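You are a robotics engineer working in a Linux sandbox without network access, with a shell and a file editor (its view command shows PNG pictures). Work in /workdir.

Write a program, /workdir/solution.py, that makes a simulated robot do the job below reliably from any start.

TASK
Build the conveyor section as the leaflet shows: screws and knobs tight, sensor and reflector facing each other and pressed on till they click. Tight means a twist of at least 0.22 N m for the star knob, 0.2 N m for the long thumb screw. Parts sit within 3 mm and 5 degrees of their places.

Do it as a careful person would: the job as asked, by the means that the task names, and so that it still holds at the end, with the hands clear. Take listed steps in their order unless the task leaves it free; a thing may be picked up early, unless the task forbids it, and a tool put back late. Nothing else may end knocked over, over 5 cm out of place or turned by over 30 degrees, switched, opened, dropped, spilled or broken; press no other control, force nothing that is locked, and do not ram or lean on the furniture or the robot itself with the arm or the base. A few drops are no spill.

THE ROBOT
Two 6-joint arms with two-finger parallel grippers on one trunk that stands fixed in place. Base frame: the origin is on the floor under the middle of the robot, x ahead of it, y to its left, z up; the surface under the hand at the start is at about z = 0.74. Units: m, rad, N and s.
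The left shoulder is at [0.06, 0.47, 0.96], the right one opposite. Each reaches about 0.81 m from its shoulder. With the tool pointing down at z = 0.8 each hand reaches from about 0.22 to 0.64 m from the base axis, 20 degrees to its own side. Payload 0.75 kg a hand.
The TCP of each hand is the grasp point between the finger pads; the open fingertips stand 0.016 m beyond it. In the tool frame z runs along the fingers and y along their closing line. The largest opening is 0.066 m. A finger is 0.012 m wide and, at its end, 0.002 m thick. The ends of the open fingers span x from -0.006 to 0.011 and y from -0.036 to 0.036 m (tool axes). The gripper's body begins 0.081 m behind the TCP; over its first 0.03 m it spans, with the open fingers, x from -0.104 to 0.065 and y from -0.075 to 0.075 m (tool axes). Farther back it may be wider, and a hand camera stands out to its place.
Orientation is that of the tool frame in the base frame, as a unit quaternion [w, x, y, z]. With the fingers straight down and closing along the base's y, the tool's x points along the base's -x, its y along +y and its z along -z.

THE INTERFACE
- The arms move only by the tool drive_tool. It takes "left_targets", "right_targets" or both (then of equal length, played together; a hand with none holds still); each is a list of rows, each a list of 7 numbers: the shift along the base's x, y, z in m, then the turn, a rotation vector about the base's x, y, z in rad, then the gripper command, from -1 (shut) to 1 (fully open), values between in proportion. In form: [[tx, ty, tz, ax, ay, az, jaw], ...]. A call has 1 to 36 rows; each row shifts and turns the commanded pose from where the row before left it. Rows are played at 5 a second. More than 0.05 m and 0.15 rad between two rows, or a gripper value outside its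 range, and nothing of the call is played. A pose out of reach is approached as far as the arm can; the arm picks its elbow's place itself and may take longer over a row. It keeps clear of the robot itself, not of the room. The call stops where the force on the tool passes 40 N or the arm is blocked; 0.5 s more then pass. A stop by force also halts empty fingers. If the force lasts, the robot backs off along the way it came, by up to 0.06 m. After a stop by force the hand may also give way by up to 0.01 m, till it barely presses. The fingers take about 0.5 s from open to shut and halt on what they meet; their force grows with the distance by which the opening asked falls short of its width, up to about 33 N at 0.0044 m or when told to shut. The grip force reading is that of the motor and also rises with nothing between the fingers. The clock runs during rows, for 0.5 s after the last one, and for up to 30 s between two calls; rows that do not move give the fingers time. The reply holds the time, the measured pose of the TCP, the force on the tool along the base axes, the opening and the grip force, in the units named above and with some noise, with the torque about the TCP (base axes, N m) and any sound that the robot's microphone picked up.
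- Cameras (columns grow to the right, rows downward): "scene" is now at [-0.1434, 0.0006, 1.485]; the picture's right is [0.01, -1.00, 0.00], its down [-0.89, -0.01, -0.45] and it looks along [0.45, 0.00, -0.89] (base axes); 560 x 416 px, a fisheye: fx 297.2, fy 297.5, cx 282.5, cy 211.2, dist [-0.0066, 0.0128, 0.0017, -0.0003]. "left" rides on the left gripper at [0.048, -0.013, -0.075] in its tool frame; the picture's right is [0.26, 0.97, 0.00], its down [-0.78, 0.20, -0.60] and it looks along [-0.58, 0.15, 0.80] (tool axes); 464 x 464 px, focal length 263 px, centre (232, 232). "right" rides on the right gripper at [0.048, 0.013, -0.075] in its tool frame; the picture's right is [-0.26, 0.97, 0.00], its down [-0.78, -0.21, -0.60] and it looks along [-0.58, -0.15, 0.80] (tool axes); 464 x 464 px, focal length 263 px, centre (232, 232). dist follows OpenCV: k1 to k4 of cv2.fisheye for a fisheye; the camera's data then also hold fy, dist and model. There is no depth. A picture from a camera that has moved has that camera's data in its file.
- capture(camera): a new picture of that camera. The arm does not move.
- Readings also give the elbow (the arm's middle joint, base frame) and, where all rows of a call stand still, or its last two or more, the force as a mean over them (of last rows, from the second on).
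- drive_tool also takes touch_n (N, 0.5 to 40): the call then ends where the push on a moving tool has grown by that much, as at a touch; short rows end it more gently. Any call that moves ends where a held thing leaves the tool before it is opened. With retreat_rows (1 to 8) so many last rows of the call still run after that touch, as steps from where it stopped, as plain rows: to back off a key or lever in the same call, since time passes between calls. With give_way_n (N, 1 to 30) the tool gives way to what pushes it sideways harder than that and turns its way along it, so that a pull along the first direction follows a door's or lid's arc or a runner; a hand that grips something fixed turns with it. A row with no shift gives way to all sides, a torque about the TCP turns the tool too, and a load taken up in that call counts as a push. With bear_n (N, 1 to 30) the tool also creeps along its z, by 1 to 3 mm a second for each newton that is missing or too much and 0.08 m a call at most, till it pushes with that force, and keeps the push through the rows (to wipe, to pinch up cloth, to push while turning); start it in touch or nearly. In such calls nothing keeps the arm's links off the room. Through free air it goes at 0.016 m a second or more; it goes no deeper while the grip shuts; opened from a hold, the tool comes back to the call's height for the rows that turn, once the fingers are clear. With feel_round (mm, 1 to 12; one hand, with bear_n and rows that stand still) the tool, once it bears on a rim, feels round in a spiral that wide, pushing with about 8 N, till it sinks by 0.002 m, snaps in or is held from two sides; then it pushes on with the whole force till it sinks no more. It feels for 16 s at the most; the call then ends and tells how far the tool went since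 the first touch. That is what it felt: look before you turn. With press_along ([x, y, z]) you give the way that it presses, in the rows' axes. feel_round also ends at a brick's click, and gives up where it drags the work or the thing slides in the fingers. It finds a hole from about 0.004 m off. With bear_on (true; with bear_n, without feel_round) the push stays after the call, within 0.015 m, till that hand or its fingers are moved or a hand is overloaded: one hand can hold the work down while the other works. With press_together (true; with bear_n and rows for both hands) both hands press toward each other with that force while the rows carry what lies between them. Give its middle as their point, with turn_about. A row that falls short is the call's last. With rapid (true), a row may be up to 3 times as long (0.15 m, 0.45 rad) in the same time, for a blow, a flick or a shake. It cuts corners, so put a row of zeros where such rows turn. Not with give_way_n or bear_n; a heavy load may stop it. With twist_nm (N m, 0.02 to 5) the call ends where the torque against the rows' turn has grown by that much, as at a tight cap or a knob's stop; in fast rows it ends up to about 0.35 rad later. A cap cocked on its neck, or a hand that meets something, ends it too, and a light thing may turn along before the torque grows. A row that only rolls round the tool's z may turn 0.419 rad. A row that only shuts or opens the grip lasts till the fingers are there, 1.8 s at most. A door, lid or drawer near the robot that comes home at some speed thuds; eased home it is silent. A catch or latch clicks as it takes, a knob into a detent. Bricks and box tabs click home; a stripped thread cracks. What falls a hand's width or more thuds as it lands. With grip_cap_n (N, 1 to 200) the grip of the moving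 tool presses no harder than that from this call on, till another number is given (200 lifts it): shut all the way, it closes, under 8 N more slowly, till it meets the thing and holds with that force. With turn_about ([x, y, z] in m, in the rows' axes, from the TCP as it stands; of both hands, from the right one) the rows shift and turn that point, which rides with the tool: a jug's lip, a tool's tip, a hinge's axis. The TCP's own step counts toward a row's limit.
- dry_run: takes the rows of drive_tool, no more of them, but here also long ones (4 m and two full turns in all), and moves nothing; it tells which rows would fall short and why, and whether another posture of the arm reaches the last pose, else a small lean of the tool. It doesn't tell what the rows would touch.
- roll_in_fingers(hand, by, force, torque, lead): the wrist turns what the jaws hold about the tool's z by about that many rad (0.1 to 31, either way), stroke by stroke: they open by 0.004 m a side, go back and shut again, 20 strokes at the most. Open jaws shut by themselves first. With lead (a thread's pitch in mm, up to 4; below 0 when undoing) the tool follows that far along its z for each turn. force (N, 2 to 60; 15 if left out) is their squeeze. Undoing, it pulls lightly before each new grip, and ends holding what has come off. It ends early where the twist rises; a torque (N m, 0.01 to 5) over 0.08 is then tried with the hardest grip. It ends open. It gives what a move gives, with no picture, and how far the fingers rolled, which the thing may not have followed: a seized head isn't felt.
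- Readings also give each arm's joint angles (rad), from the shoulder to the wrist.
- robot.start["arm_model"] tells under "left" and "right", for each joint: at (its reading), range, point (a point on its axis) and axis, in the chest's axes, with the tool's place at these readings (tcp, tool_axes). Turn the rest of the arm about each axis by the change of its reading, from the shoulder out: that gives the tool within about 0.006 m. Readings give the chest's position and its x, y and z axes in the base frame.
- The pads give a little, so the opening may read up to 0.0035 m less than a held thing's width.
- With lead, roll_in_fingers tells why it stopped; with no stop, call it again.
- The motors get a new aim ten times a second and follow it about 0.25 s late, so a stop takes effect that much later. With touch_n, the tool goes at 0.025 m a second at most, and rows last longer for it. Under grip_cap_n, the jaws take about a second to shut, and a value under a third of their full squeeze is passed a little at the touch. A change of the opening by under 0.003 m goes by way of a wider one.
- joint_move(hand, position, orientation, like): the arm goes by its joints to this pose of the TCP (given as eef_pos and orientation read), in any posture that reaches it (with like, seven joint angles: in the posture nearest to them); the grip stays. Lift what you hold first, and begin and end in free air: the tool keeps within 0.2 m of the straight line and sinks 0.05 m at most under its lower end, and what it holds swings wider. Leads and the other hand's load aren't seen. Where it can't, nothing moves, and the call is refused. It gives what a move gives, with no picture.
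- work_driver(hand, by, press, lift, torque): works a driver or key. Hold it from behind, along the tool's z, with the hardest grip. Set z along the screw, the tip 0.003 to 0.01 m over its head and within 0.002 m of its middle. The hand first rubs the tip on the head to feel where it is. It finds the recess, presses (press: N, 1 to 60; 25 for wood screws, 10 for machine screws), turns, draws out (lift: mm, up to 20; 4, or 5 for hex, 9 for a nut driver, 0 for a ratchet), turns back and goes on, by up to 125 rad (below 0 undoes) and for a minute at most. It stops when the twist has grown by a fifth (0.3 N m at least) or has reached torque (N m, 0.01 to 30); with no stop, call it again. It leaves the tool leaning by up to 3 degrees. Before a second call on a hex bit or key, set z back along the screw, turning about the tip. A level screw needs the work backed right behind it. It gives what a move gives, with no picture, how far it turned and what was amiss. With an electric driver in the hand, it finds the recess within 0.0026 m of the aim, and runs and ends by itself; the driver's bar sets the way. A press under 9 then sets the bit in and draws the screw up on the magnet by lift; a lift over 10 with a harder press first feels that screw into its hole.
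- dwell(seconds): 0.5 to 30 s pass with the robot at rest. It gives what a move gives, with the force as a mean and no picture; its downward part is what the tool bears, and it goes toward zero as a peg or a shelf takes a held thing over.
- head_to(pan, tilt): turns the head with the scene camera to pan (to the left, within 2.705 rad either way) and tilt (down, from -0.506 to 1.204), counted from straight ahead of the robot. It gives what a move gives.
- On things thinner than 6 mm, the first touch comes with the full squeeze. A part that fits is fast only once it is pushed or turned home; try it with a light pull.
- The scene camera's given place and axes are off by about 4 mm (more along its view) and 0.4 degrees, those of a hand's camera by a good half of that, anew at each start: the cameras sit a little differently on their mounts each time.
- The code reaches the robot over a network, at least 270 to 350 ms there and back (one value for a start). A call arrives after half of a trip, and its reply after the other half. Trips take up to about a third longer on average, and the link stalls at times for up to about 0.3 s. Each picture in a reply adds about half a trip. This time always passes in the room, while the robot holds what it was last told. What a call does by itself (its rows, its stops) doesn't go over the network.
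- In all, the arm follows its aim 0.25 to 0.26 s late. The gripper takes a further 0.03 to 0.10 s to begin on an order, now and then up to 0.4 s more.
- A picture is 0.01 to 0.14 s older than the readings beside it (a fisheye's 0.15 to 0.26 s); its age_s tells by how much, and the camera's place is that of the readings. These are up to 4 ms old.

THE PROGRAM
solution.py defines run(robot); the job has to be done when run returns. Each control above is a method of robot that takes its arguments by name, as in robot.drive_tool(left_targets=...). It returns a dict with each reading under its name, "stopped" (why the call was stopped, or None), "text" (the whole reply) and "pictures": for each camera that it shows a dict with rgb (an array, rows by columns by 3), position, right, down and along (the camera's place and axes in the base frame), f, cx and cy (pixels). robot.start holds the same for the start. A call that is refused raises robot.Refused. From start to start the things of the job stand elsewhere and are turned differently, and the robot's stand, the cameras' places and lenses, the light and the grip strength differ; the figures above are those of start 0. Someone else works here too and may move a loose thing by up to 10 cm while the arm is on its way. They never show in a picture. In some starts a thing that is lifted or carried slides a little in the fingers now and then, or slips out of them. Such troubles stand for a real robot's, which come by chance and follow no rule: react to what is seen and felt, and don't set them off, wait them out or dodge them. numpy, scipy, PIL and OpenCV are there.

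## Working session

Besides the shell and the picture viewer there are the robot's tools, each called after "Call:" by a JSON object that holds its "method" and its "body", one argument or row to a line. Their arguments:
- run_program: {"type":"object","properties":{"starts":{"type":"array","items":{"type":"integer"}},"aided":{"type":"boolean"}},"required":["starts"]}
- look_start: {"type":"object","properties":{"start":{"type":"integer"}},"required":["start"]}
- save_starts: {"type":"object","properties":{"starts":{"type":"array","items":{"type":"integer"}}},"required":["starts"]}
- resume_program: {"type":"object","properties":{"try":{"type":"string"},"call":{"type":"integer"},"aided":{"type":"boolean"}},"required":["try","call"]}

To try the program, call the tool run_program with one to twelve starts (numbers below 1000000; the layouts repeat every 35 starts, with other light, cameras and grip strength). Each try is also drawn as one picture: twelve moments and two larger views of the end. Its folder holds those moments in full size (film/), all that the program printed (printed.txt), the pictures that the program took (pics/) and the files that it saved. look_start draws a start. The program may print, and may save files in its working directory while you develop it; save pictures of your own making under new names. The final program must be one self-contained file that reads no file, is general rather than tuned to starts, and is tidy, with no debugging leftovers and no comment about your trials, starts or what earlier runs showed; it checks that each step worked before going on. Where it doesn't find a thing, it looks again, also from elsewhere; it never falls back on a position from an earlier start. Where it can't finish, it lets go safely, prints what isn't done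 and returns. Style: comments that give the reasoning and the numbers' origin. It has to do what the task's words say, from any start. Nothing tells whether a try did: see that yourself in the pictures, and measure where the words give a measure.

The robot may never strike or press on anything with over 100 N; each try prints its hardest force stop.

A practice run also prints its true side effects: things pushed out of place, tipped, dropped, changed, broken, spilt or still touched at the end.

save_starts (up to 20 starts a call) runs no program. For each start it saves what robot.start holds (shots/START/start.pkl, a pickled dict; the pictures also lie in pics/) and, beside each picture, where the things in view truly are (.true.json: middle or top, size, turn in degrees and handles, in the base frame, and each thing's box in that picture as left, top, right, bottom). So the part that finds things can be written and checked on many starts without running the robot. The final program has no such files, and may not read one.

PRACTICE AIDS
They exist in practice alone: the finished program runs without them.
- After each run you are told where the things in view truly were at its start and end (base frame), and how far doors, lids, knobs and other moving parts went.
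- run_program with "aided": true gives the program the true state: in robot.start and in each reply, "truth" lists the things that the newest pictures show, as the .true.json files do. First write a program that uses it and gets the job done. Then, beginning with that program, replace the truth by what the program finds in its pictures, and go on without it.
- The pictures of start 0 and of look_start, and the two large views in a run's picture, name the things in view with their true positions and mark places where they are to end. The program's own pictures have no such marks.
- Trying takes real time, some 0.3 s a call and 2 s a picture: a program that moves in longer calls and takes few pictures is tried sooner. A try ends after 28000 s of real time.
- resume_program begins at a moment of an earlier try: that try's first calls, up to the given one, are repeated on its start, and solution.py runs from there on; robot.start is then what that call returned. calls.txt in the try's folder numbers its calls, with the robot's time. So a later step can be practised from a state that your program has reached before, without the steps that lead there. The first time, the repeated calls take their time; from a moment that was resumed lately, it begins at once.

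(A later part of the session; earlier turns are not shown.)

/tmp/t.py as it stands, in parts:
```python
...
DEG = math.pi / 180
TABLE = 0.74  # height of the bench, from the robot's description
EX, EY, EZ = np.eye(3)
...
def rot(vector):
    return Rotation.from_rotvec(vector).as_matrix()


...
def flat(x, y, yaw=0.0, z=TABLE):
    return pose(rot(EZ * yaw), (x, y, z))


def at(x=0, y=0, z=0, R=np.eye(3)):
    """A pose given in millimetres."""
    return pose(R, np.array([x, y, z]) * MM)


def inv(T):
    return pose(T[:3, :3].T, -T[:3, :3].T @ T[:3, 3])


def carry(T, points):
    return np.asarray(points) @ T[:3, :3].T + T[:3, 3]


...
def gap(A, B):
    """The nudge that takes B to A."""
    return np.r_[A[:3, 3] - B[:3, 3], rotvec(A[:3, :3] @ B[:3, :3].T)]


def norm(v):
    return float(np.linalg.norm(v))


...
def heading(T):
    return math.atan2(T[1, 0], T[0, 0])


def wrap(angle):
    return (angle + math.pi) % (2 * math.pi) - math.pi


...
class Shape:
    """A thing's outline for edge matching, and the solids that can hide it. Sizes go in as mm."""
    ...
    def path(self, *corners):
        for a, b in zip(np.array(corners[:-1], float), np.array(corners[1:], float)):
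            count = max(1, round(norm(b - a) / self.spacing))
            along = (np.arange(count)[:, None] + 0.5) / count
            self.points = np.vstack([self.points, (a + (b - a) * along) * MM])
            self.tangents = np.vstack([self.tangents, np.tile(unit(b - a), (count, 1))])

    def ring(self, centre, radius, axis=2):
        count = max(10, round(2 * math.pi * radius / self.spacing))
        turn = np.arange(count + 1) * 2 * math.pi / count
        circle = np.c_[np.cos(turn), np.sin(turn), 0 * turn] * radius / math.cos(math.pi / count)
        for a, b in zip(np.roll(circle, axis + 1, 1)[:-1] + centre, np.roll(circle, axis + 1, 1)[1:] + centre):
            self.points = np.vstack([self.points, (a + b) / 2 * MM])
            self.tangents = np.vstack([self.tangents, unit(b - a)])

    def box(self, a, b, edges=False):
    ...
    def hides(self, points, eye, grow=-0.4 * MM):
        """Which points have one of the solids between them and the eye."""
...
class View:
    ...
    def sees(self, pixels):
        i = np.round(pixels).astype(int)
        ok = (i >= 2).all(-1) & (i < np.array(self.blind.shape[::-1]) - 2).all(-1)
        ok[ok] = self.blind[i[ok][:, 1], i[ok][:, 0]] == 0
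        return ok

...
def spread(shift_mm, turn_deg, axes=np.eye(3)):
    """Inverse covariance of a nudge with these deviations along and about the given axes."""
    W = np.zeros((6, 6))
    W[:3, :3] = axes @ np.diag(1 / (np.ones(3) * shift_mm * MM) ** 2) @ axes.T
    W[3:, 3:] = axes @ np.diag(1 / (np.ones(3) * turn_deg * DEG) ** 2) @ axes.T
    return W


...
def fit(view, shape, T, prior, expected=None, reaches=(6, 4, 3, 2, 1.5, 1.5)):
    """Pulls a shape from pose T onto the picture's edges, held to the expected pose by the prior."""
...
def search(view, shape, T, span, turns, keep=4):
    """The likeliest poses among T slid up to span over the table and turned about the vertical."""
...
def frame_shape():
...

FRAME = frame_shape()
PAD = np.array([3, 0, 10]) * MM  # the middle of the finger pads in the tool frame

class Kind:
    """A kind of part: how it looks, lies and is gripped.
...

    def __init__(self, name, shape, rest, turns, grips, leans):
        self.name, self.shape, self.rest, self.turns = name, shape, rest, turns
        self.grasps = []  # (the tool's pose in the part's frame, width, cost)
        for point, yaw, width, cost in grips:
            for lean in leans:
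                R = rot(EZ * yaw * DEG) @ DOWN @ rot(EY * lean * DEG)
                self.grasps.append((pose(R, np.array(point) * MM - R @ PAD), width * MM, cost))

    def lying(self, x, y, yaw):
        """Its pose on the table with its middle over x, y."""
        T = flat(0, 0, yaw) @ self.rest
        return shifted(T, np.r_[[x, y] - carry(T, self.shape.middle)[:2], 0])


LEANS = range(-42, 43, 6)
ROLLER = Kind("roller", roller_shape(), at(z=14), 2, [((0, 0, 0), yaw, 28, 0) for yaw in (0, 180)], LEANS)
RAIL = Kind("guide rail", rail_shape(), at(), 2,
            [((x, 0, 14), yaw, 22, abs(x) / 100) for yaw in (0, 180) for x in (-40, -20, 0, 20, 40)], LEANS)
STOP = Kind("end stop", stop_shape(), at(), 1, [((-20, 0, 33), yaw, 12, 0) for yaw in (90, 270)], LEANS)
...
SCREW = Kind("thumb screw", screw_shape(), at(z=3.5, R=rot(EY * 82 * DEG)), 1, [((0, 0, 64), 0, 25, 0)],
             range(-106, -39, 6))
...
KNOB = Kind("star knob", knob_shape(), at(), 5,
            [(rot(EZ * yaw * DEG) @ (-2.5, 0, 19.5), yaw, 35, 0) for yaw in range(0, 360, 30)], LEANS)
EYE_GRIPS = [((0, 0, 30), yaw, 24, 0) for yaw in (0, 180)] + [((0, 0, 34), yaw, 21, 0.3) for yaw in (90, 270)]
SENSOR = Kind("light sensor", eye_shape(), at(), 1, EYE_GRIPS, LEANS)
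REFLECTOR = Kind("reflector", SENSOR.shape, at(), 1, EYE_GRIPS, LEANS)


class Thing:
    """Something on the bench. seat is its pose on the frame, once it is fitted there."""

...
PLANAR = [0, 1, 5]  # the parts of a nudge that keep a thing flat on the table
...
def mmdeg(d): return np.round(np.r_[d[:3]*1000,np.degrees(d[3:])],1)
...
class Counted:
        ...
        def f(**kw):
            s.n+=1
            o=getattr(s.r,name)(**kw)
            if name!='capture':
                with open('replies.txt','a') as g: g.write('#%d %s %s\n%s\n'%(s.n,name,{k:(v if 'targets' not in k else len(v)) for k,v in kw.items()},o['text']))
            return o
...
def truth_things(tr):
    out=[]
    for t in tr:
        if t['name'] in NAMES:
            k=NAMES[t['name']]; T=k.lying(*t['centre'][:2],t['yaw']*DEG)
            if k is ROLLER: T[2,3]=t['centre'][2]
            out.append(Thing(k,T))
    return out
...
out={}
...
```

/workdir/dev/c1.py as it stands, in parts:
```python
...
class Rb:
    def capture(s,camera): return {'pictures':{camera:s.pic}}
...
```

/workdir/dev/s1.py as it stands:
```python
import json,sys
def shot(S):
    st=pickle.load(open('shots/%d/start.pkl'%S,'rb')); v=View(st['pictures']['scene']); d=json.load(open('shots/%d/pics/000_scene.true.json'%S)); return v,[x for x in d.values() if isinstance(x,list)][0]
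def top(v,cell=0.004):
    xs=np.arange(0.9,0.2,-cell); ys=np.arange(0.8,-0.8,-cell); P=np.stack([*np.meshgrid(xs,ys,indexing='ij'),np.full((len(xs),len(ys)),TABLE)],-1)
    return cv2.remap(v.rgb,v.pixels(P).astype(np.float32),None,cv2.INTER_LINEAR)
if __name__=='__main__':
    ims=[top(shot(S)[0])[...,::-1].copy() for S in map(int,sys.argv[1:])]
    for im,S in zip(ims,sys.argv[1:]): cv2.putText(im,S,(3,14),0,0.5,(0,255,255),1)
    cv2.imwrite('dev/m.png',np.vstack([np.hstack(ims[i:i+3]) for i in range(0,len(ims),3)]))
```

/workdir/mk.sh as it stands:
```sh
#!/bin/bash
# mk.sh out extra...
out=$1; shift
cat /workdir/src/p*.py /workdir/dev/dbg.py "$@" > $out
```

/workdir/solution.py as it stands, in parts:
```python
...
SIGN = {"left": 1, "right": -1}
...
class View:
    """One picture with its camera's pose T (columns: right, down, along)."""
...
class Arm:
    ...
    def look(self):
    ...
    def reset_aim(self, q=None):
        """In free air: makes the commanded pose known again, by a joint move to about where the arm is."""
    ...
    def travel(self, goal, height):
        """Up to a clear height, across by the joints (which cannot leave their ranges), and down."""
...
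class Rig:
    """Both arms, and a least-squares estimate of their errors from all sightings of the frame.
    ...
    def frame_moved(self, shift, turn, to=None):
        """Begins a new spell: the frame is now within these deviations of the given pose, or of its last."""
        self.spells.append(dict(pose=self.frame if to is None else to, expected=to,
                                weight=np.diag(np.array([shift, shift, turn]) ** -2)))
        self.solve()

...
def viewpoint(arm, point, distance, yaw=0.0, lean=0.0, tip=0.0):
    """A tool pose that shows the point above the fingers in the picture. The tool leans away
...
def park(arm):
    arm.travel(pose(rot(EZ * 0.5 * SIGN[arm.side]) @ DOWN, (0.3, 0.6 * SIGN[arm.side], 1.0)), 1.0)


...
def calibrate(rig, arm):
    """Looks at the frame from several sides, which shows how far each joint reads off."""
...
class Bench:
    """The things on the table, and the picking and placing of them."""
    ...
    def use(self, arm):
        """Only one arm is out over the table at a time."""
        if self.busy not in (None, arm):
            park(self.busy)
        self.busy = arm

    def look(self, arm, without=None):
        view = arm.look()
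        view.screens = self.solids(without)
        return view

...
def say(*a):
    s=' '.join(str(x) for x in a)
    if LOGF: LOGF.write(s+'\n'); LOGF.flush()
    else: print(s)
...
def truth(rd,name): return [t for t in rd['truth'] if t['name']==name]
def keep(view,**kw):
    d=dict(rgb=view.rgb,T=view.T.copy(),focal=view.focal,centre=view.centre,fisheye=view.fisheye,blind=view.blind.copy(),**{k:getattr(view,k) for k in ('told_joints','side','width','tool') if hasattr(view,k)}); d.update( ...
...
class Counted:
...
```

```bash
cd /workdir; python3 - <<'E'
import re
s=open('src/p3_parts.py').read()
s=s.replace('''FRAME = frame_shape()
''','''def block_shape():
    s = Shape(4)
    s.box((-60, -25, 0), (60, 25, 20), edges=True)
    for x in (-35, 35):
        s.ring((x, 0, 20), 4.3)
    return s


def leaflet_shape():
    """An A3 board, with its origin in the middle of its lower edge."""
    s = Shape(10)
    s.box((0, -210, 0), (6, 210, 297))
    s.path((0, -210, 0), (0, 210, 0), (0, 210, 297), (0, -210, 297), (0, -210, 0))
    return s


FRAME = frame_shape()
''')
s=s.replace('''    def __init__(self, name, shape, rest, turns, grips, leans):
        self.name, self.shape, self.rest, self.turns = name, shape, rest, turns
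''','''    def __init__(self, name, shape, rest, turns, grips=(), leans=()):
        self.name, self.shape, self.rest, self.turns = name, shape, rest, turns
''')
s=s.replace('''REFLECTOR = Kind("reflector", SENSOR.shape, at(), 1, EYE_GRIPS, LEANS)
''','''REFLECTOR = Kind("reflector", SENSOR.shape, at(), 1, EYE_GRIPS, LEANS)
BASE = Kind("frame", FRAME, at(), 1)
BLOCK = Kind("wooden block", block_shape(), at(), 2)
LEAFLET = Kind("leaflet", leaflet_shape(), at(z=5, R=rot(EY * 30 * DEG)), 1)
''')
open('src/p3_parts.py','w').write(s)
E
cat > src/p35_overview.py <<'E'

# ---------------------------------------------------------------- the overview from the head

CELL = 0.003
GRID = np.stack(np.meshgrid(np.arange(0.15, 1.0, CELL), np.arange(-0.85, 0.85, CELL), indexing="ij"), -1)


def blur(a, sigma):
    return cv2.GaussianBlur(a.astype(np.float32), (0, 0), sigma)


def grown(mask, cells):
    return cv2.dilate(mask.astype(np.uint8), cv2.getStructuringElement(cv2.MORPH_ELLIPSE, (2 * cells + 1,) * 2)) > 0


def ramp(value, low, high):
    return ((value - low) / (high - low)).clip(0, 1)


def level(points, height):
    """Points of the plan, at a height over the table."""
    return np.concatenate([points, np.full((*points.shape[:-1], 1), TABLE + height)], -1)


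class Overview:
    """What stands out from the bench in a picture. The bench's colour changes smoothly with light and
    sheen, so it is followed outward from its bluest-green patches for as long as no edge is met."""

    def __init__(self, view):
        self.view = view
        r, g, b = np.moveaxis(np.log(view.rgb.astype(np.float32) + 10), -1, 0)
        colour = blur(np.stack([(r + g + b) / 3, r - g, g - b], -1), 0.6)
        soft = blur(colour, 0.9)
        slope = np.hypot(cv2.Sobel(soft, -1, 1, 0), cv2.Sobel(soft, -1, 0, 1)).max(2) / 8
        central = np.zeros(r.shape, bool)
        pixels = view.pixels(level(GRID[(np.abs(GRID - (0.55, 0)) < (0.22, 0.55)).all(2)], 0))
        central[tuple(np.round(pixels[view.sees(pixels)]).astype(int).T[::-1])] = True
        teal = central & (colour[..., 1] < np.percentile(colour[central][:, 1], 15) + 0.08) & (slope < 0.03)
        bare = teal = teal & (np.abs(colour[..., 2] - np.median(colour[teal][:, 2])) < 0.12)
        for _ in range(12):
            small = cv2.resize(np.dstack([colour * bare[..., None], bare]), None, fx=0.5, fy=0.5,
                               interpolation=cv2.INTER_AREA)
            small = blur(small, 1.8) + 0.02 * blur(small, 6) + 1e-4 * small.mean((0, 1))
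            bright, red, yellow = np.moveaxis(colour - cv2.resize(small[..., :3] / small[..., 3:], r.shape[::-1]), -1, 0)
            # Grey parts differ from the bench by 0.25 to 0.4 in log red over green; shadows darken it by up to 0.5.
            odd = np.max([red / 0.22, bright / 0.4, -bright / 0.75, np.abs(yellow) / 0.25], 0).clip(0, 1)
            patches = cv2.connectedComponents(((odd < 0.4) & (slope < 0.04)).astype(np.uint8), connectivity=4)[1]
            bare = np.isin(patches, patches[teal]) & (patches > 0)
        self.bare = self.plan((bare | (odd < 0.4) & grown(bare, 2) & (bright > -0.2)).astype(np.float32), 0) > 0.5
        self.odd = odd
        plain = odd * ramp(np.abs(yellow), 0.45, 0.25)
        self.signs = {BASE: plain, ROLLER: plain, LEAFLET: odd * ramp(bright, -0.5, 0),
                      RAIL: plain * ramp(bright, 0, 0.5),
                      STOP: odd * (0.4 + 0.6 * ramp(yellow, 0.45, 0.8)) * ramp(red, 0.9, 0.7),
                      BLOCK: ramp(yellow, 0.15, 0.3) * ramp(yellow, 1.1, 0.8) * ramp(red, 0.3, 0.45),
                      SENSOR: ramp(yellow, -0.1, -0.4), REFLECTOR: ramp(red, 0.5, 0.9),
                      KNOB: plain * ramp(bright, 0.5, -0.2), SCREW: np.maximum(plain, ramp(bright, -0.3, -0.7))}
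        self.open = np.ones(r.shape, np.float32)  # 0 where the picture is accounted for

    def plan(self, image, height):
        """An image of the picture's size, laid out on GRID at a height over the table."""
        return cv2.remap(image, self.view.pixels(level(GRID, height)).astype(np.float32), None, cv2.INTER_LINEAR)

    def covered(self, shape, T, points):
        """Which of the points on the table lie behind or under a shape, as the camera sees it."""
        return shape.hides(carry(inv(T), points), carry(inv(T), self.view.T[:3, 3]), grow=0)

    def account_for(self, shape, T):
        near = np.linalg.norm(GRID - carry(T, shape.middle)[:2], axis=2) < 0.05 + norm(np.ptp(shape.bounds, axis=0))
        points = level(GRID[near], 0)
        pixels = self.view.pixels(points[self.covered(shape, T, points)])
        mask = np.zeros(self.open.shape, bool)
        mask[tuple(np.round(pixels[self.view.sees(pixels)]).astype(int).T[::-1])] = True
        self.open[grown(mask, 1)] = 0

    def guesses(self, kind, keep, allowed=True):
        """The likeliest poses of a lying part: its colour fills its silhouette, and the bench shows round it."""
        sample = kind.lying(0.5, 0, 0)
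        height = carry(sample, kind.shape.middle)[2] - TABLE
        inside, around = (self.plan(a * self.open, height) for a in (2 * self.signs[kind] - 1, self.odd))
        half = round(norm(np.ptp(kind.shape.bounds, axis=0)) / 2 / CELL) + 8
        window = level(np.stack(np.meshgrid(*[np.arange(-half, half + 1) * CELL] * 2, indexing="ij"), -1) + (0.5, 0), height)
        sight = window.reshape(-1, 3) - self.view.T[:3, 3]
        window = self.view.T[:3, 3] + sight * (TABLE - self.view.T[2, 3]) / sight[:, 2:]
        best, yaws = np.full(inside.shape, -9.0), np.zeros(inside.shape)
        for yaw in np.arange(0, math.pi * 2 / kind.turns, max(2.2 / half, 4 * DEG)):
            body = self.covered(kind.shape, kind.lying(0.5, 0, yaw), window).reshape(2 * half + 1, -1)
            rim = grown(body, 5) & ~grown(body, 2)
            score = (cv2.filter2D(inside, -1, body / body.sum()) - 0.8 * cv2.filter2D(around, -1, rim / rim.sum()))
            yaws[score > best] = yaw
            best = np.maximum(best, score)
        best[~(self.bench & allowed)] = -9
        found = []
        for _ in range(keep):
            k = np.unravel_index(np.argmax(best), best.shape)
            found.append((best[k], kind.lying(*GRID[k], yaws[k])))
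            best[np.linalg.norm(GRID - GRID[k], axis=2) < 0.025] = -9
        return found

    @cached_property
    def bench(self):
        hull = cv2.convexHull(np.argwhere(self.bare)[:, ::-1].astype(np.int32))
        return cv2.fillConvexPoly(np.zeros(self.bare.shape, np.uint8), hull, 1) > 0
E
mv src/p35_overview.py src/p3z_overview.py
cat > dev/s5.py <<'E'
exec(open('dev/s1.py').read().split("if __name__")[0])
ims=[]
for S in map(int,sys.argv[1:]):
    o=Overview(shot(S)[0]); odd=o.plan(o.odd,0); im=np.dstack([odd,np.where(o.bare,0.35,odd),np.where(o.bench,odd,odd*0.5)])
    ims.append(cv2.resize((im*255).astype(np.uint8)[::-1,::-1],None,fx=0.7,fy=0.7,interpolation=cv2.INTER_AREA))
cv2.imwrite('dev/m.png',np.vstack([np.hstack(ims[i:i+3]) for i in range(0,len(ims),3)]))
E
cat src/p*.py dev/dbg.py dev/s5.py > /tmp/t.py; time python3 /tmp/t.py 0 1 2 3 4 5 6 7 8 9 10 11 26 27 31
```

```text
real	0m2.344s
user	0m2.479s
sys	0m0.173s
```

View /workdir/dev/m.png

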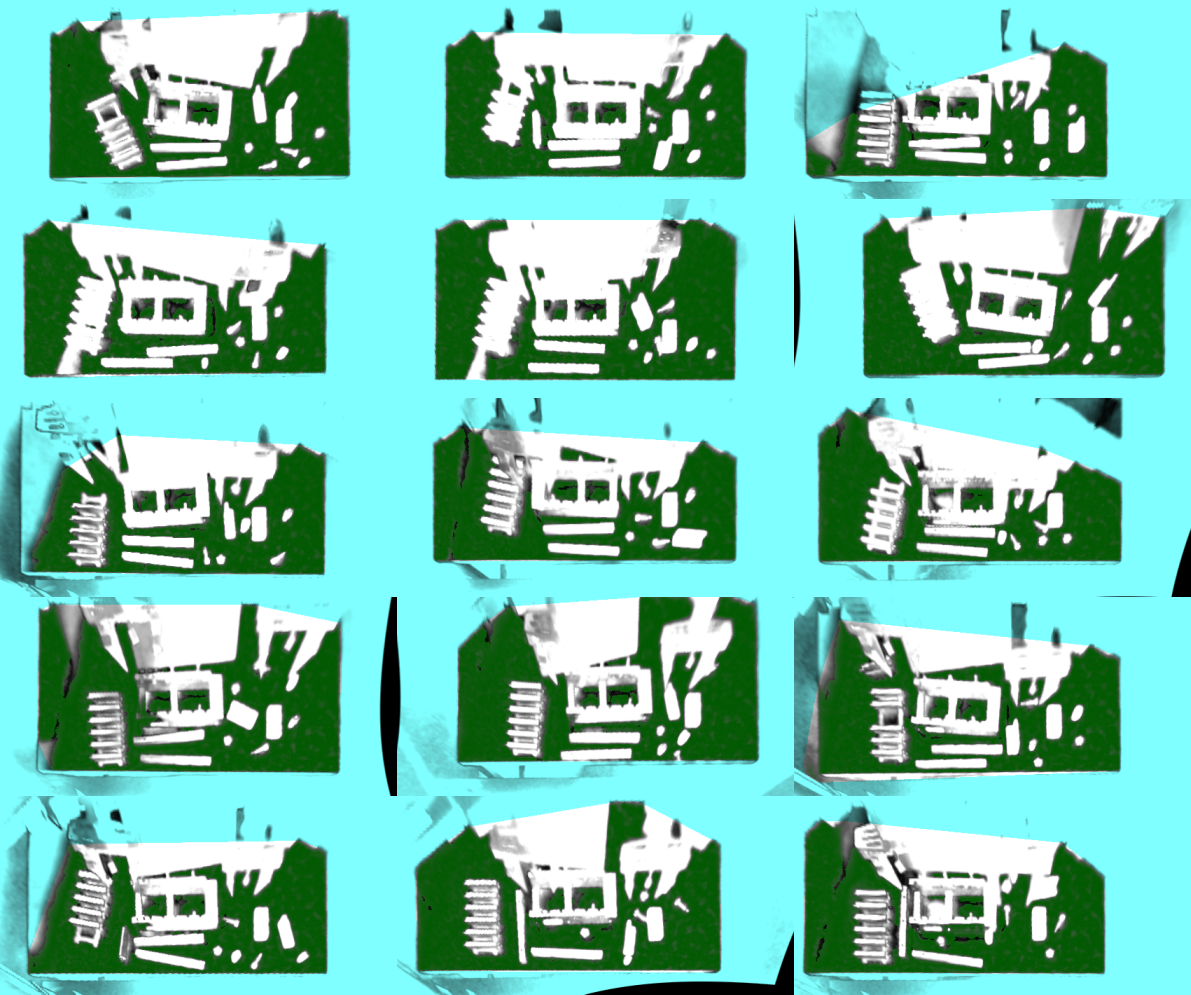

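```bash
cd /workdir; python3 - <<'E'
s=open('src/p3z_overview.py').read()
s=s.replace("< (0.22, 0.55)).all(2)","< (0.22, 0.6)).all(2)").replace("15) + 0.08) & (slope < 0.03)","15) + 0.15) & (slope < 0.03)")
s=s.replace('''        for _ in range(12):
            small''','''        teal = cv2.erode(teal.astype(np.uint8), np.ones((3, 3))) > 0
        for _ in range(12):
            small''')
s+='''
    def refined(self, kind, keep, span):
        """The best edge fit round the guesses for a large thing."""
        fits = []
        for _, guess in self.guesses(kind, keep):
            turns = np.array([t + half for t in range(-9, 10, 3) for half in (0, 180)[:1 + (kind is BASE)]]) * DEG
            for T in search(self.view, kind.shape, guess, span, turns, 6):
                fits.append(fit(self.view, kind.shape, T, spread((20, 20, 0.1), (0.1, 0.1, 10)), reaches=(3, 2, 1.5, 1.5)))
        return sorted(fits, key=lambda f: -f.score)
'''
open('src/p3z_overview.py','w').write(s)
E
cat > dev/s6.py <<'E'
exec(open('dev/s1.py').read().split("if __name__")[0])
COUNT={RAIL:2,ROLLER:6,BLOCK:1,STOP:1,REFLECTOR:1,SENSOR:1,KNOB:2,SCREW:2}
for S in map(int,sys.argv[1:]):
    v,tr=shot(S); t0=time.time(); o=Overview(v); fs=o.refined(BASE,3,0.02); t=[t for t in tr if t['name']=='conveyor frame'][0]; F=flat(*t['centre'][:2],t['yaw']*DEG)
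    other=[f.score for f in fs if abs(gap(f.T,fs[0].T)[5])>1]
    line='%2d F %.2f/%.2f %s'%(S,fs[0].score,max(other+[0]),mmdeg(gap(fs[0].T,F))[PLANAR]); o.account_for(FRAME,fs[0].T); tt=truth_things(tr)
    for k,n in COUNT.items():
        for i in range(n):
            sc,T=o.guesses(k,1)[0]; o.account_for(k.shape,T)
            if k is BLOCK: line+=' B%.2f'%sc; continue
            c=carry(T,k.shape.middle); ds=[(norm((x.centre-c)[:2]),abs(wrap(2*(heading(x.T)-heading(T)))/2)) for x in tt if x.kind is k]; d,a=min(ds) if ds else (9,0)
            if d>0.012 or (k in(RAIL,ROLLER) and a>0.1): line+=' | %s %.2f d%.0f a%.0f'%(k.name[-5:],sc,d*1000,a/DEG)
    print(line,'%.1fs'%(time.time()-t0))
E
cat src/p*.py dev/dbg.py dev/s6.py > /tmp/t.py; time python3 /tmp/t.py $(seq 0 34)
```

```text
Still running in the background as job /tmp/bash_jobs.1000/355ce791d41b (pid 4500).
```

```bash
cd /tmp/bash_jobs.1000/355ce791d41b; cat stdout stderr; cat rc; ps aux | grep t.py | head
```

```text
 0 F 0.64/0.40 [-10.6  -2.6   0.6] | oller 0.59 d651 a17 | oller 0.55 d705 a1 | oller 0.52 d546 a33 | oller 0.53 d447 a43 | oller 0.51 d693 a1 | oller 0.50 d60 a87 B0.60 | ector 0.00 d232 a1 19.1s
 1 F 0.58/0.36 [-7.2 -0.  -0.5] | oller 0.62 d13 a4 | oller 0.61 d16 a8 | oller 0.62 d18 a12 | oller 0.55 d21 a4 B0.54 | ector 0.00 d777 a60 | ensor 0.15 d16 a53 |  knob 0.59 d511 a71 | screw 0.63 d373 a7 | screw 0.62 d443 a31 18.8s
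 2 F 0.65/0.43 [-5.9  1.8 -0.6] | oller 0.57 d495 a78 | oller 0.52 d653 a62 | oller 0.50 d677 a58 | oller 0.56 d647 a58 | oller 0.54 d577 a42 | oller 0.56 d570 a46 B0.69 | ector 0.00 d426 a80 | ensor 0.00 d379 a27 | screw 0.71 d67 a64 19.0s
 3 F 0.55/0.34 [0.9 3.5 0.6] | oller 0.54 d13 a0 | oller 0.64 d15 a4 | oller 0.64 d18 a8 | oller 0.62 d21 a12 | oller 0.57 d24 a16 | oller 0.57 d66 a32 B0.48 |  stop -0.00 d667 a62 | ector 0.00 d578 a53 |  knob 0.62 d353 a38 | screw 0.73 d616 a2 18.8s
 4 F 0.61/0.36 [-2.9 -4.4  0.3] |  rail 0.44 d564 a89 | oller 0.77 d401 a12 | oller 0.80 d258 a12 | oller 0.58 d667 a80 | oller 0.51 d166 a64 | oller 0.57 d164 a64 | oller 0.54 d68 a52 B0.40 | ector 0.00 d98 a23 | ensor 0.00 d124 a36 |  knob 0.64 d431 a87 | screw 0.74 d679 a1 19.3s
 5 F 0.57/0.43 [-3.1  5.4  0.5] | oller 0.57 d919 a19 | oller 0.54 d162 a75 | oller 0.53 d797 a47 | oller 0.51 d223 a73 | oller 0.53 d264 a73 | oller 0.51 d71 a83 B0.20 |  stop 0.08 d24 a5 | ector 0.00 d263 a39 | ensor 0.00 d557 a1 | screw 0.69 d232 a83 19.1s
 6 F 0.55/0.34 [ 0.3  4.8 -1. ] | oller 0.56 d118 a28 | oller 0.58 d155 a28 | oller 0.58 d188 a32 | oller 0.59 d229 a28 | oller 0.54 d661 a84 | oller 0.54 d501 a44 B0.59 | ector 0.00 d509 a75 | ensor 0.22 d12 a85 19.2s
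 7 F 0.61/0.49 [ 6.9 -1.8 -0.4] | oller 0.55 d486 a71 | oller 0.50 d8 a7 | oller 0.46 d408 a7 | oller 0.46 d556 a17 | oller 0.55 d543 a13 | oller 0.51 d437 a7 B0.40 | ector 0.00 d258 a21 |  knob 0.62 d36 a57 20.1s
 8 F 0.19/0.18 [ 183.8 -377.5   60.7] | oller 0.62 d608 a12 | oller 0.60 d623 a12 | oller 0.58 d668 a20 | oller 0.56 d0 a6 | oller 0.53 d69 a36 | oller 0.51 d291 a78 B0.58 |  stop 0.00 d57 a68 | ector 0.00 d395 a46 | ensor 0.00 d232 a32 |  knob 0.72 d162 a41 21.1s
 9 F 0.63/0.33 [ 3.3 -8.1 -0.7] |  rail 0.38 d13 a0 |  rail 0.29 d590 a84 | oller 0.77 d364 a5 | oller 0.61 d215 a73 | oller 0.60 d223 a5 | oller 0.59 d864 a39 | oller 0.55 d689 a83 | oller 0.55 d915 a35 B-0.04 | ector 0.00 d390 a71 | ensor 0.00 d435 a72 | screw 0.68 d13 a83 | screw 0.65 d175 a9 20.8s
10 F 0.65/0.35 [-3.6 -3.2  0.7] |  rail 0.28 d649 a88 | oller 0.66 d388 a6 | oller 0.57 d239 a6 | oller 0.56 d592 a82 | oller 0.54 d726 a66 | oller 0.53 d496 a90 | oller 0.50 d837 a58 B0.50 | ector 0.00 d129 a34 | ensor 0.00 d276 a88 |  knob 0.69 d200 a73 | screw 0.67 d174 a37 | screw 0.63 d741 a15 19.4s
11 F 0.60/0.37 [-2.3 -0.3  0.2] | oller 0.53 d520 a73 | oller 0.50 d683 a59 | oller 0.47 d755 a85 | oller 0.54 d694 a71 | oller 0.55 d595 a3 | oller 0.58 d613 a3 B0.63 | ector 0.00 d293 a62 | ensor 0.00 d126 a29 | screw 0.70 d81 a15 19.5s
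12 F 0.62/0.39 [-0.2  1.3  0.3] | oller 0.61 d652 a20 | oller 0.51 d132 a68 | oller 0.54 d169 a68 | oller 0.53 d202 a64 | oller 0.59 d236 a64 | oller 0.52 d312 a68 B0.60 | ector 0.00 d442 a51 |  knob 0.68 d61 a77 | screw 0.71 d362 a31 | screw 0.70 d449 a37 20.4s
13 F 0.53/0.34 [ 1.4  0.6 -0.4] | oller 0.59 d174 a87 | oller 0.56 d89 a43 | oller 0.54 d480 a66 B0.66 |  stop -0.00 d384 a84 | ector 0.00 d223 a28 20.8s
14 F 0.66/0.45 [-5.   9.9  0.3] | oller 0.55 d583 a30 | oller 0.47 d684 a10 | oller 0.57 d652 a10 | oller 0.52 d605 a2 | oller 0.50 d587 a6 | oller 0.53 d555 a6 B0.66 | ector 0.00 d409 a38 | ensor 0.08 d16 a46 |  knob 0.63 d202 a36 | screw 0.66 d645 a89 22.8s
15 F 0.57/0.36 [4.1 8.9 0.1] |  rail 0.66 d12 a1 | oller 0.62 d23 a2 | oller 0.63 d29 a2 | oller 0.61 d34 a6 | oller 0.61 d181 a38 | oller 0.59 d31 a10 | oller 0.57 d251 a70 B0.37 |  stop -0.00 d359 a71 | ector 0.00 d627 a80 | ensor 0.00 d632 a59 |  knob 0.63 d259 a34 |  knob 0.62 d323 a53 | screw 0.73 d697 a70 22.8s
16 F 0.61/0.50 [ 1.8 -0.6 -0. ] | oller 0.63 d155 a65 | oller 0.57 d668 a67 | oller 0.48 d499 a5 | oller 0.51 d511 a5 | oller 0.51 d388 a55 | oller 0.51 d560 a3 B0.57 | ector 0.00 d148 a5 | ensor 0.00 d508 a66 | screw 0.65 d203 a54 20.7s
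17 F 0.55/0.35 [-1.8  3.5  0.3] |  rail 0.39 d589 a88 | oller 0.77 d185 a2 | oller 0.77 d124 a2 | oller 0.65 d12 a2 | oller 0.59 d688 a50 B-0.03 | ector 0.00 d807 a16 |  knob 0.65 d369 a50 | screw 0.71 d495 a24 21.3s
18 F 0.49/0.35 [ 4.4 10.1  0.2] |  rail 0.62 d13 a0 | oller 0.60 d700 a51 | oller 0.52 d100 a47 | oller 0.50 d512 a77 | oller 0.49 d741 a31 | oller 0.51 d729 a31 | oller 0.49 d419 a33 B0.64 |  stop 0.32 d15 a1 | ector 0.00 d444 a72 | ensor 0.20 d18 a53 |  knob 0.61 d13 a86 |  knob 0.49 d581 a86 | screw 0.73 d573 a72 21.5s
19 F 0.56/0.33 [-10.6   4.8  -0.7] | oller 0.61 d186 a84 | oller 0.57 d714 a36 | oller 0.51 d786 a16 | oller 0.50 d271 a24 | oller 0.51 d412 a24 | oller 0.51 d555 a24 B0.44 |  stop 0.17 d21 a0 | ector 0.00 d253 a51 | ensor 0.00 d397 a77 |  knob 0.63 d567 a23 | screw 0.61 d328 a59 21.5s
20 F 0.51/0.35 [-18.5   3.4   0.5] |  rail 0.62 d15 a0 | oller 0.60 d695 a53 | oller 0.59 d828 a21 | oller 0.56 d140 a85 | oller 0.54 d537 a31 | oller 0.55 d630 a57 | oller 0.51 d735 a65 B0.64 |  stop 0.60 d18 a2 | ector 0.00 d407 a68 | ensor 0.00 d384 a90 |  knob 0.72 d20 a57 |  knob 0.68 d300 a57 | screw 0.73 d135 a22 | screw 0.70 d17 a82 23.7s
21 F 0.58/0.34 [ 1.7  3.6 -0. ] | oller 0.59 d42 a22 | oller 0.58 d726 a70 | oller 0.56 d12 a6 | oller 0.55 d139 a30 | oller 0.58 d172 a30 | oller 0.53 d556 a70 B0.22 | ector 0.00 d204 a21 | ensor 0.00 d590 a36 |  knob 0.57 d428 a3 23.3s
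22 F 0.69/0.36 [-0.4  1.4  0.3] |  rail 0.49 d645 a89 |  rail 0.45 d674 a89 | oller 0.64 d413 a20 | oller 0.68 d395 a20 | oller 0.62 d587 a72 | oller 0.54 d272 a16 | oller 0.61 d251 a20 | oller 0.53 d268 a72 B0.53 |  stop 0.20 d17 a3 | ector 0.00 d802 a61 | ensor 0.00 d842 a9 |  knob 0.69 d472 a49 | screw 0.68 d320 a37 24.1s
23 F 0.61/0.39 [-0.8  0.8  0.3] | oller 0.59 d647 a65 | oller 0.59 d138 a59 | oller 0.57 d230 a31 | oller 0.55 d484 a75 | oller 0.52 d395 a13 | oller 0.51 d13 a2 B0.47 | ector 0.00 d135 a52 |  knob 0.65 d344 a5 | screw 0.74 d898 a67 | screw 0.66 d205 a25 25.5s
24 F 0.47/0.33 [ 6.3  4.4 -0.3] |  rail 0.56 d13 a0 | oller 0.62 d484 a77 | oller 0.58 d647 a67 | oller 0.53 d123 a29 | oller 0.49 d90 a17 | oller 0.51 d245 a29 | oller 0.52 d182 a17 B0.55 | ector 0.00 d430 a60 | ensor 0.02 d12 a34 |  knob 0.64 d373 a45 |  knob 0.62 d104 a15 | screw 0.67 d38 a14 | screw 0.65 d427 a33 23.1s
25 F 0.58/0.40 [3.  4.2 0.9] | oller 0.59 d14 a0 | oller 0.60 d12 a0 | oller 0.55 d18 a12 B0.30 |  knob 0.59 d345 a87 |  knob 0.55 d77 a77 | screw 0.64 d549 a62 | screw 0.61 d465 a26 22.3s
26 F 0.60/0.25 [-14.2  -7.2  -0.5] |  rail 0.52 d14 a1 |  rail 0.41 d13 a1 | oller 0.56 d657 a25 | oller 0.55 d220 a13 | oller 0.51 d224 a13 | oller 0.53 d348 a9 | oller 0.51 d530 a15 | oller 0.56 d484 a21 B0.58 |  stop 0.13 d14 a5 | ector 0.00 d505 a61 | ensor 0.15 d14 a37 |  knob 0.63 d14 a53 |  knob 0.61 d545 a44 | screw 0.62 d600 a84 22.6s
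27 F 0.61/0.34 [ 5.2 13.1 -0.2] |  rail 0.71 d16 a1 |  rail 0.44 d12 a1 | oller 0.57 d597 a87 | oller 0.59 d589 a83 | oller 0.56 d499 a83 | oller 0.53 d752 a51 | oller 0.50 d128 a53 | oller 0.49 d575 a87 B0.67 |  stop 0.47 d12 a1 | ector 0.00 d427 a3 | ensor 0.13 d13 a42 |  knob 0.60 d62 a49 | screw 0.67 d156 a3 22.2s
28 F 0.61/0.41 [-15.3   1.1  -0.4] |  rail 0.79 d13 a1 |  rail 0.46 d14 a1 | oller 0.56 d322 a83 | oller 0.56 d382 a35 | oller 0.56 d386 a43 | oller 0.53 d781 a57 | oller 0.52 d386 a39 | oller 0.53 d413 a39 B0.50 |  stop 0.42 d17 a1 | ector 0.00 d515 a19 | ensor 0.00 d525 a21 |  knob 0.58 d357 a47 |  knob 0.57 d15 a62 | screw 0.69 d15 a84 | screw 0.69 d702 a24 22.4s
29 F 0.50/0.41 [-4.1  9.2  0.3] | oller 0.62 d163 a73 | oller 0.53 d682 a63 | oller 0.50 d21 a9 | oller 0.56 d29 a17 | oller 0.57 d14 a17 | oller 0.54 d8 a9 B0.04 |  stop 0.42 d21 a2 | ector 0.00 d407 a33 | ensor 0.00 d395 a83 |  knob 0.58 d534 a80 |  knob 0.58 d538 a28 | screw 0.70 d448 a24 20.2s
30 F 0.60/0.34 [-9.2 -3.  -0.3] | oller 0.57 d182 a83 | oller 0.54 d642 a57 | oller 0.54 d250 a83 | oller 0.55 d280 a83 | oller 0.54 d312 a83 | oller 0.56 d345 a75 B0.64 | ector 0.00 d658 a36 |  knob 0.56 d632 a16 | screw 0.77 d303 a63 20.3s
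31 F 0.26/0.25 [112.7 -82.4 -93. ] |  rail 0.51 d17 a2 |  rail 0.37 d13 a2 | oller 0.67 d444 a1 | oller 0.66 d504 a1 | oller 0.64 d460 a5 | oller 0.63 d113 a61 | oller 0.63 d301 a89 | oller 0.60 d419 a1 B0.67 | ector 0.00 d325 a37 | ensor 0.02 d22 a63 |  knob 0.65 d17 a66 |  knob 0.62 d284 a81 | screw 0.77 d125 a81 | screw 0.64 d18 a83 20.4s
32 F 0.29/0.26 [354.6 105.8 103. ] |  rail 0.42 d15 a1 |  rail 0.19 d135 a5 | oller 0.76 d344 a14 | oller 0.68 d201 a14 | oller 0.66 d207 a6 | oller 0.66 d235 a2 | oller 0.63 d575 a54 | oller 0.57 d218 a86 B0.23 |  stop 0.26 d19 a1 | ector 0.00 d621 a25 | ensor 0.17 d14 a21 |  knob 0.65 d13 a80 |  knob 0.60 d161 a87 | screw 0.68 d234 a45 | screw 0.67 d157 a45 21.1s
33 F 0.57/0.33 [ 1.4 10.1  0.3] | oller 0.69 d434 a3 | oller 0.59 d158 a67 | oller 0.55 d588 a29 | oller 0.48 d550 a81 | oller 0.48 d443 a81 | oller 0.51 d580 a81 B0.63 |  stop 0.33 d15 a0 | ector 0.00 d130 a37 20.9s
34 F 0.63/0.41 [-0.1 10.  -0.4] | oller 0.60 d719 a44 | oller 0.49 d452 a16 | oller 0.50 d593 a0 | oller 0.52 d592 a0 | oller 0.51 d455 a16 | oller 0.52 d586 a0 B0.67 |  stop 0.64 d12 a4 | ector 0.00 d563 a71 | screw 0.69 d178 a56 20.6s

real	12m19.249s
user	12m5.590s
sys	0m14.695s
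0
agent     4630  0.0  0.0   4320  2668 ?        S    23:01   0:00 grep t.py
```

```bash
cd /workdir; cat > dev/y1.py <<'E'
def run(robot):
    robot=Counted(robot); rig=Rig(robot); b=Bench(rig); L,R=rig.arms['left'],rig.arms['right']; st=robot.start
    t=truth(st,'conveyor frame')[0]; rig.frame_moved(0.008,0.02,flat(t['centre'][0],t['centre'][1],t['yaw']*DEG))
    for a in (L,R): a.reset_aim(); park(a)
    robot.head_to(pan=0.0,tilt=0.85); robot.dwell(seconds=0.5); o=robot.capture(camera='scene'); out=dict(scene=keep(View(o['pictures']['scene'])),truth=o['truth'],hand=[])
    for a in (R,L):
        b.use(a)
        try: calibrate(rig,a)
        except Trouble as e: print(e)
        for x,y in ((0.36,0.12),(0.55,0.15),(0.55,0.4),(0.36,0.38)):
            a.travel(viewpoint(a,np.array([x,y*SIGN[a.side],TABLE]),0.38),0.95); out['hand'].append(keep(a.look()))
    out['frame']=rig.frame; pickle.dump(out,open('data.pkl','wb')); say('frame',mmdeg(gap(rig.frame,flat(t['centre'][0],t['centre'][1],t['yaw']*DEG))))
E
./mk.sh solution.py dev/y1.py; python3 -c "import solution"
```

```text
(no output)
```

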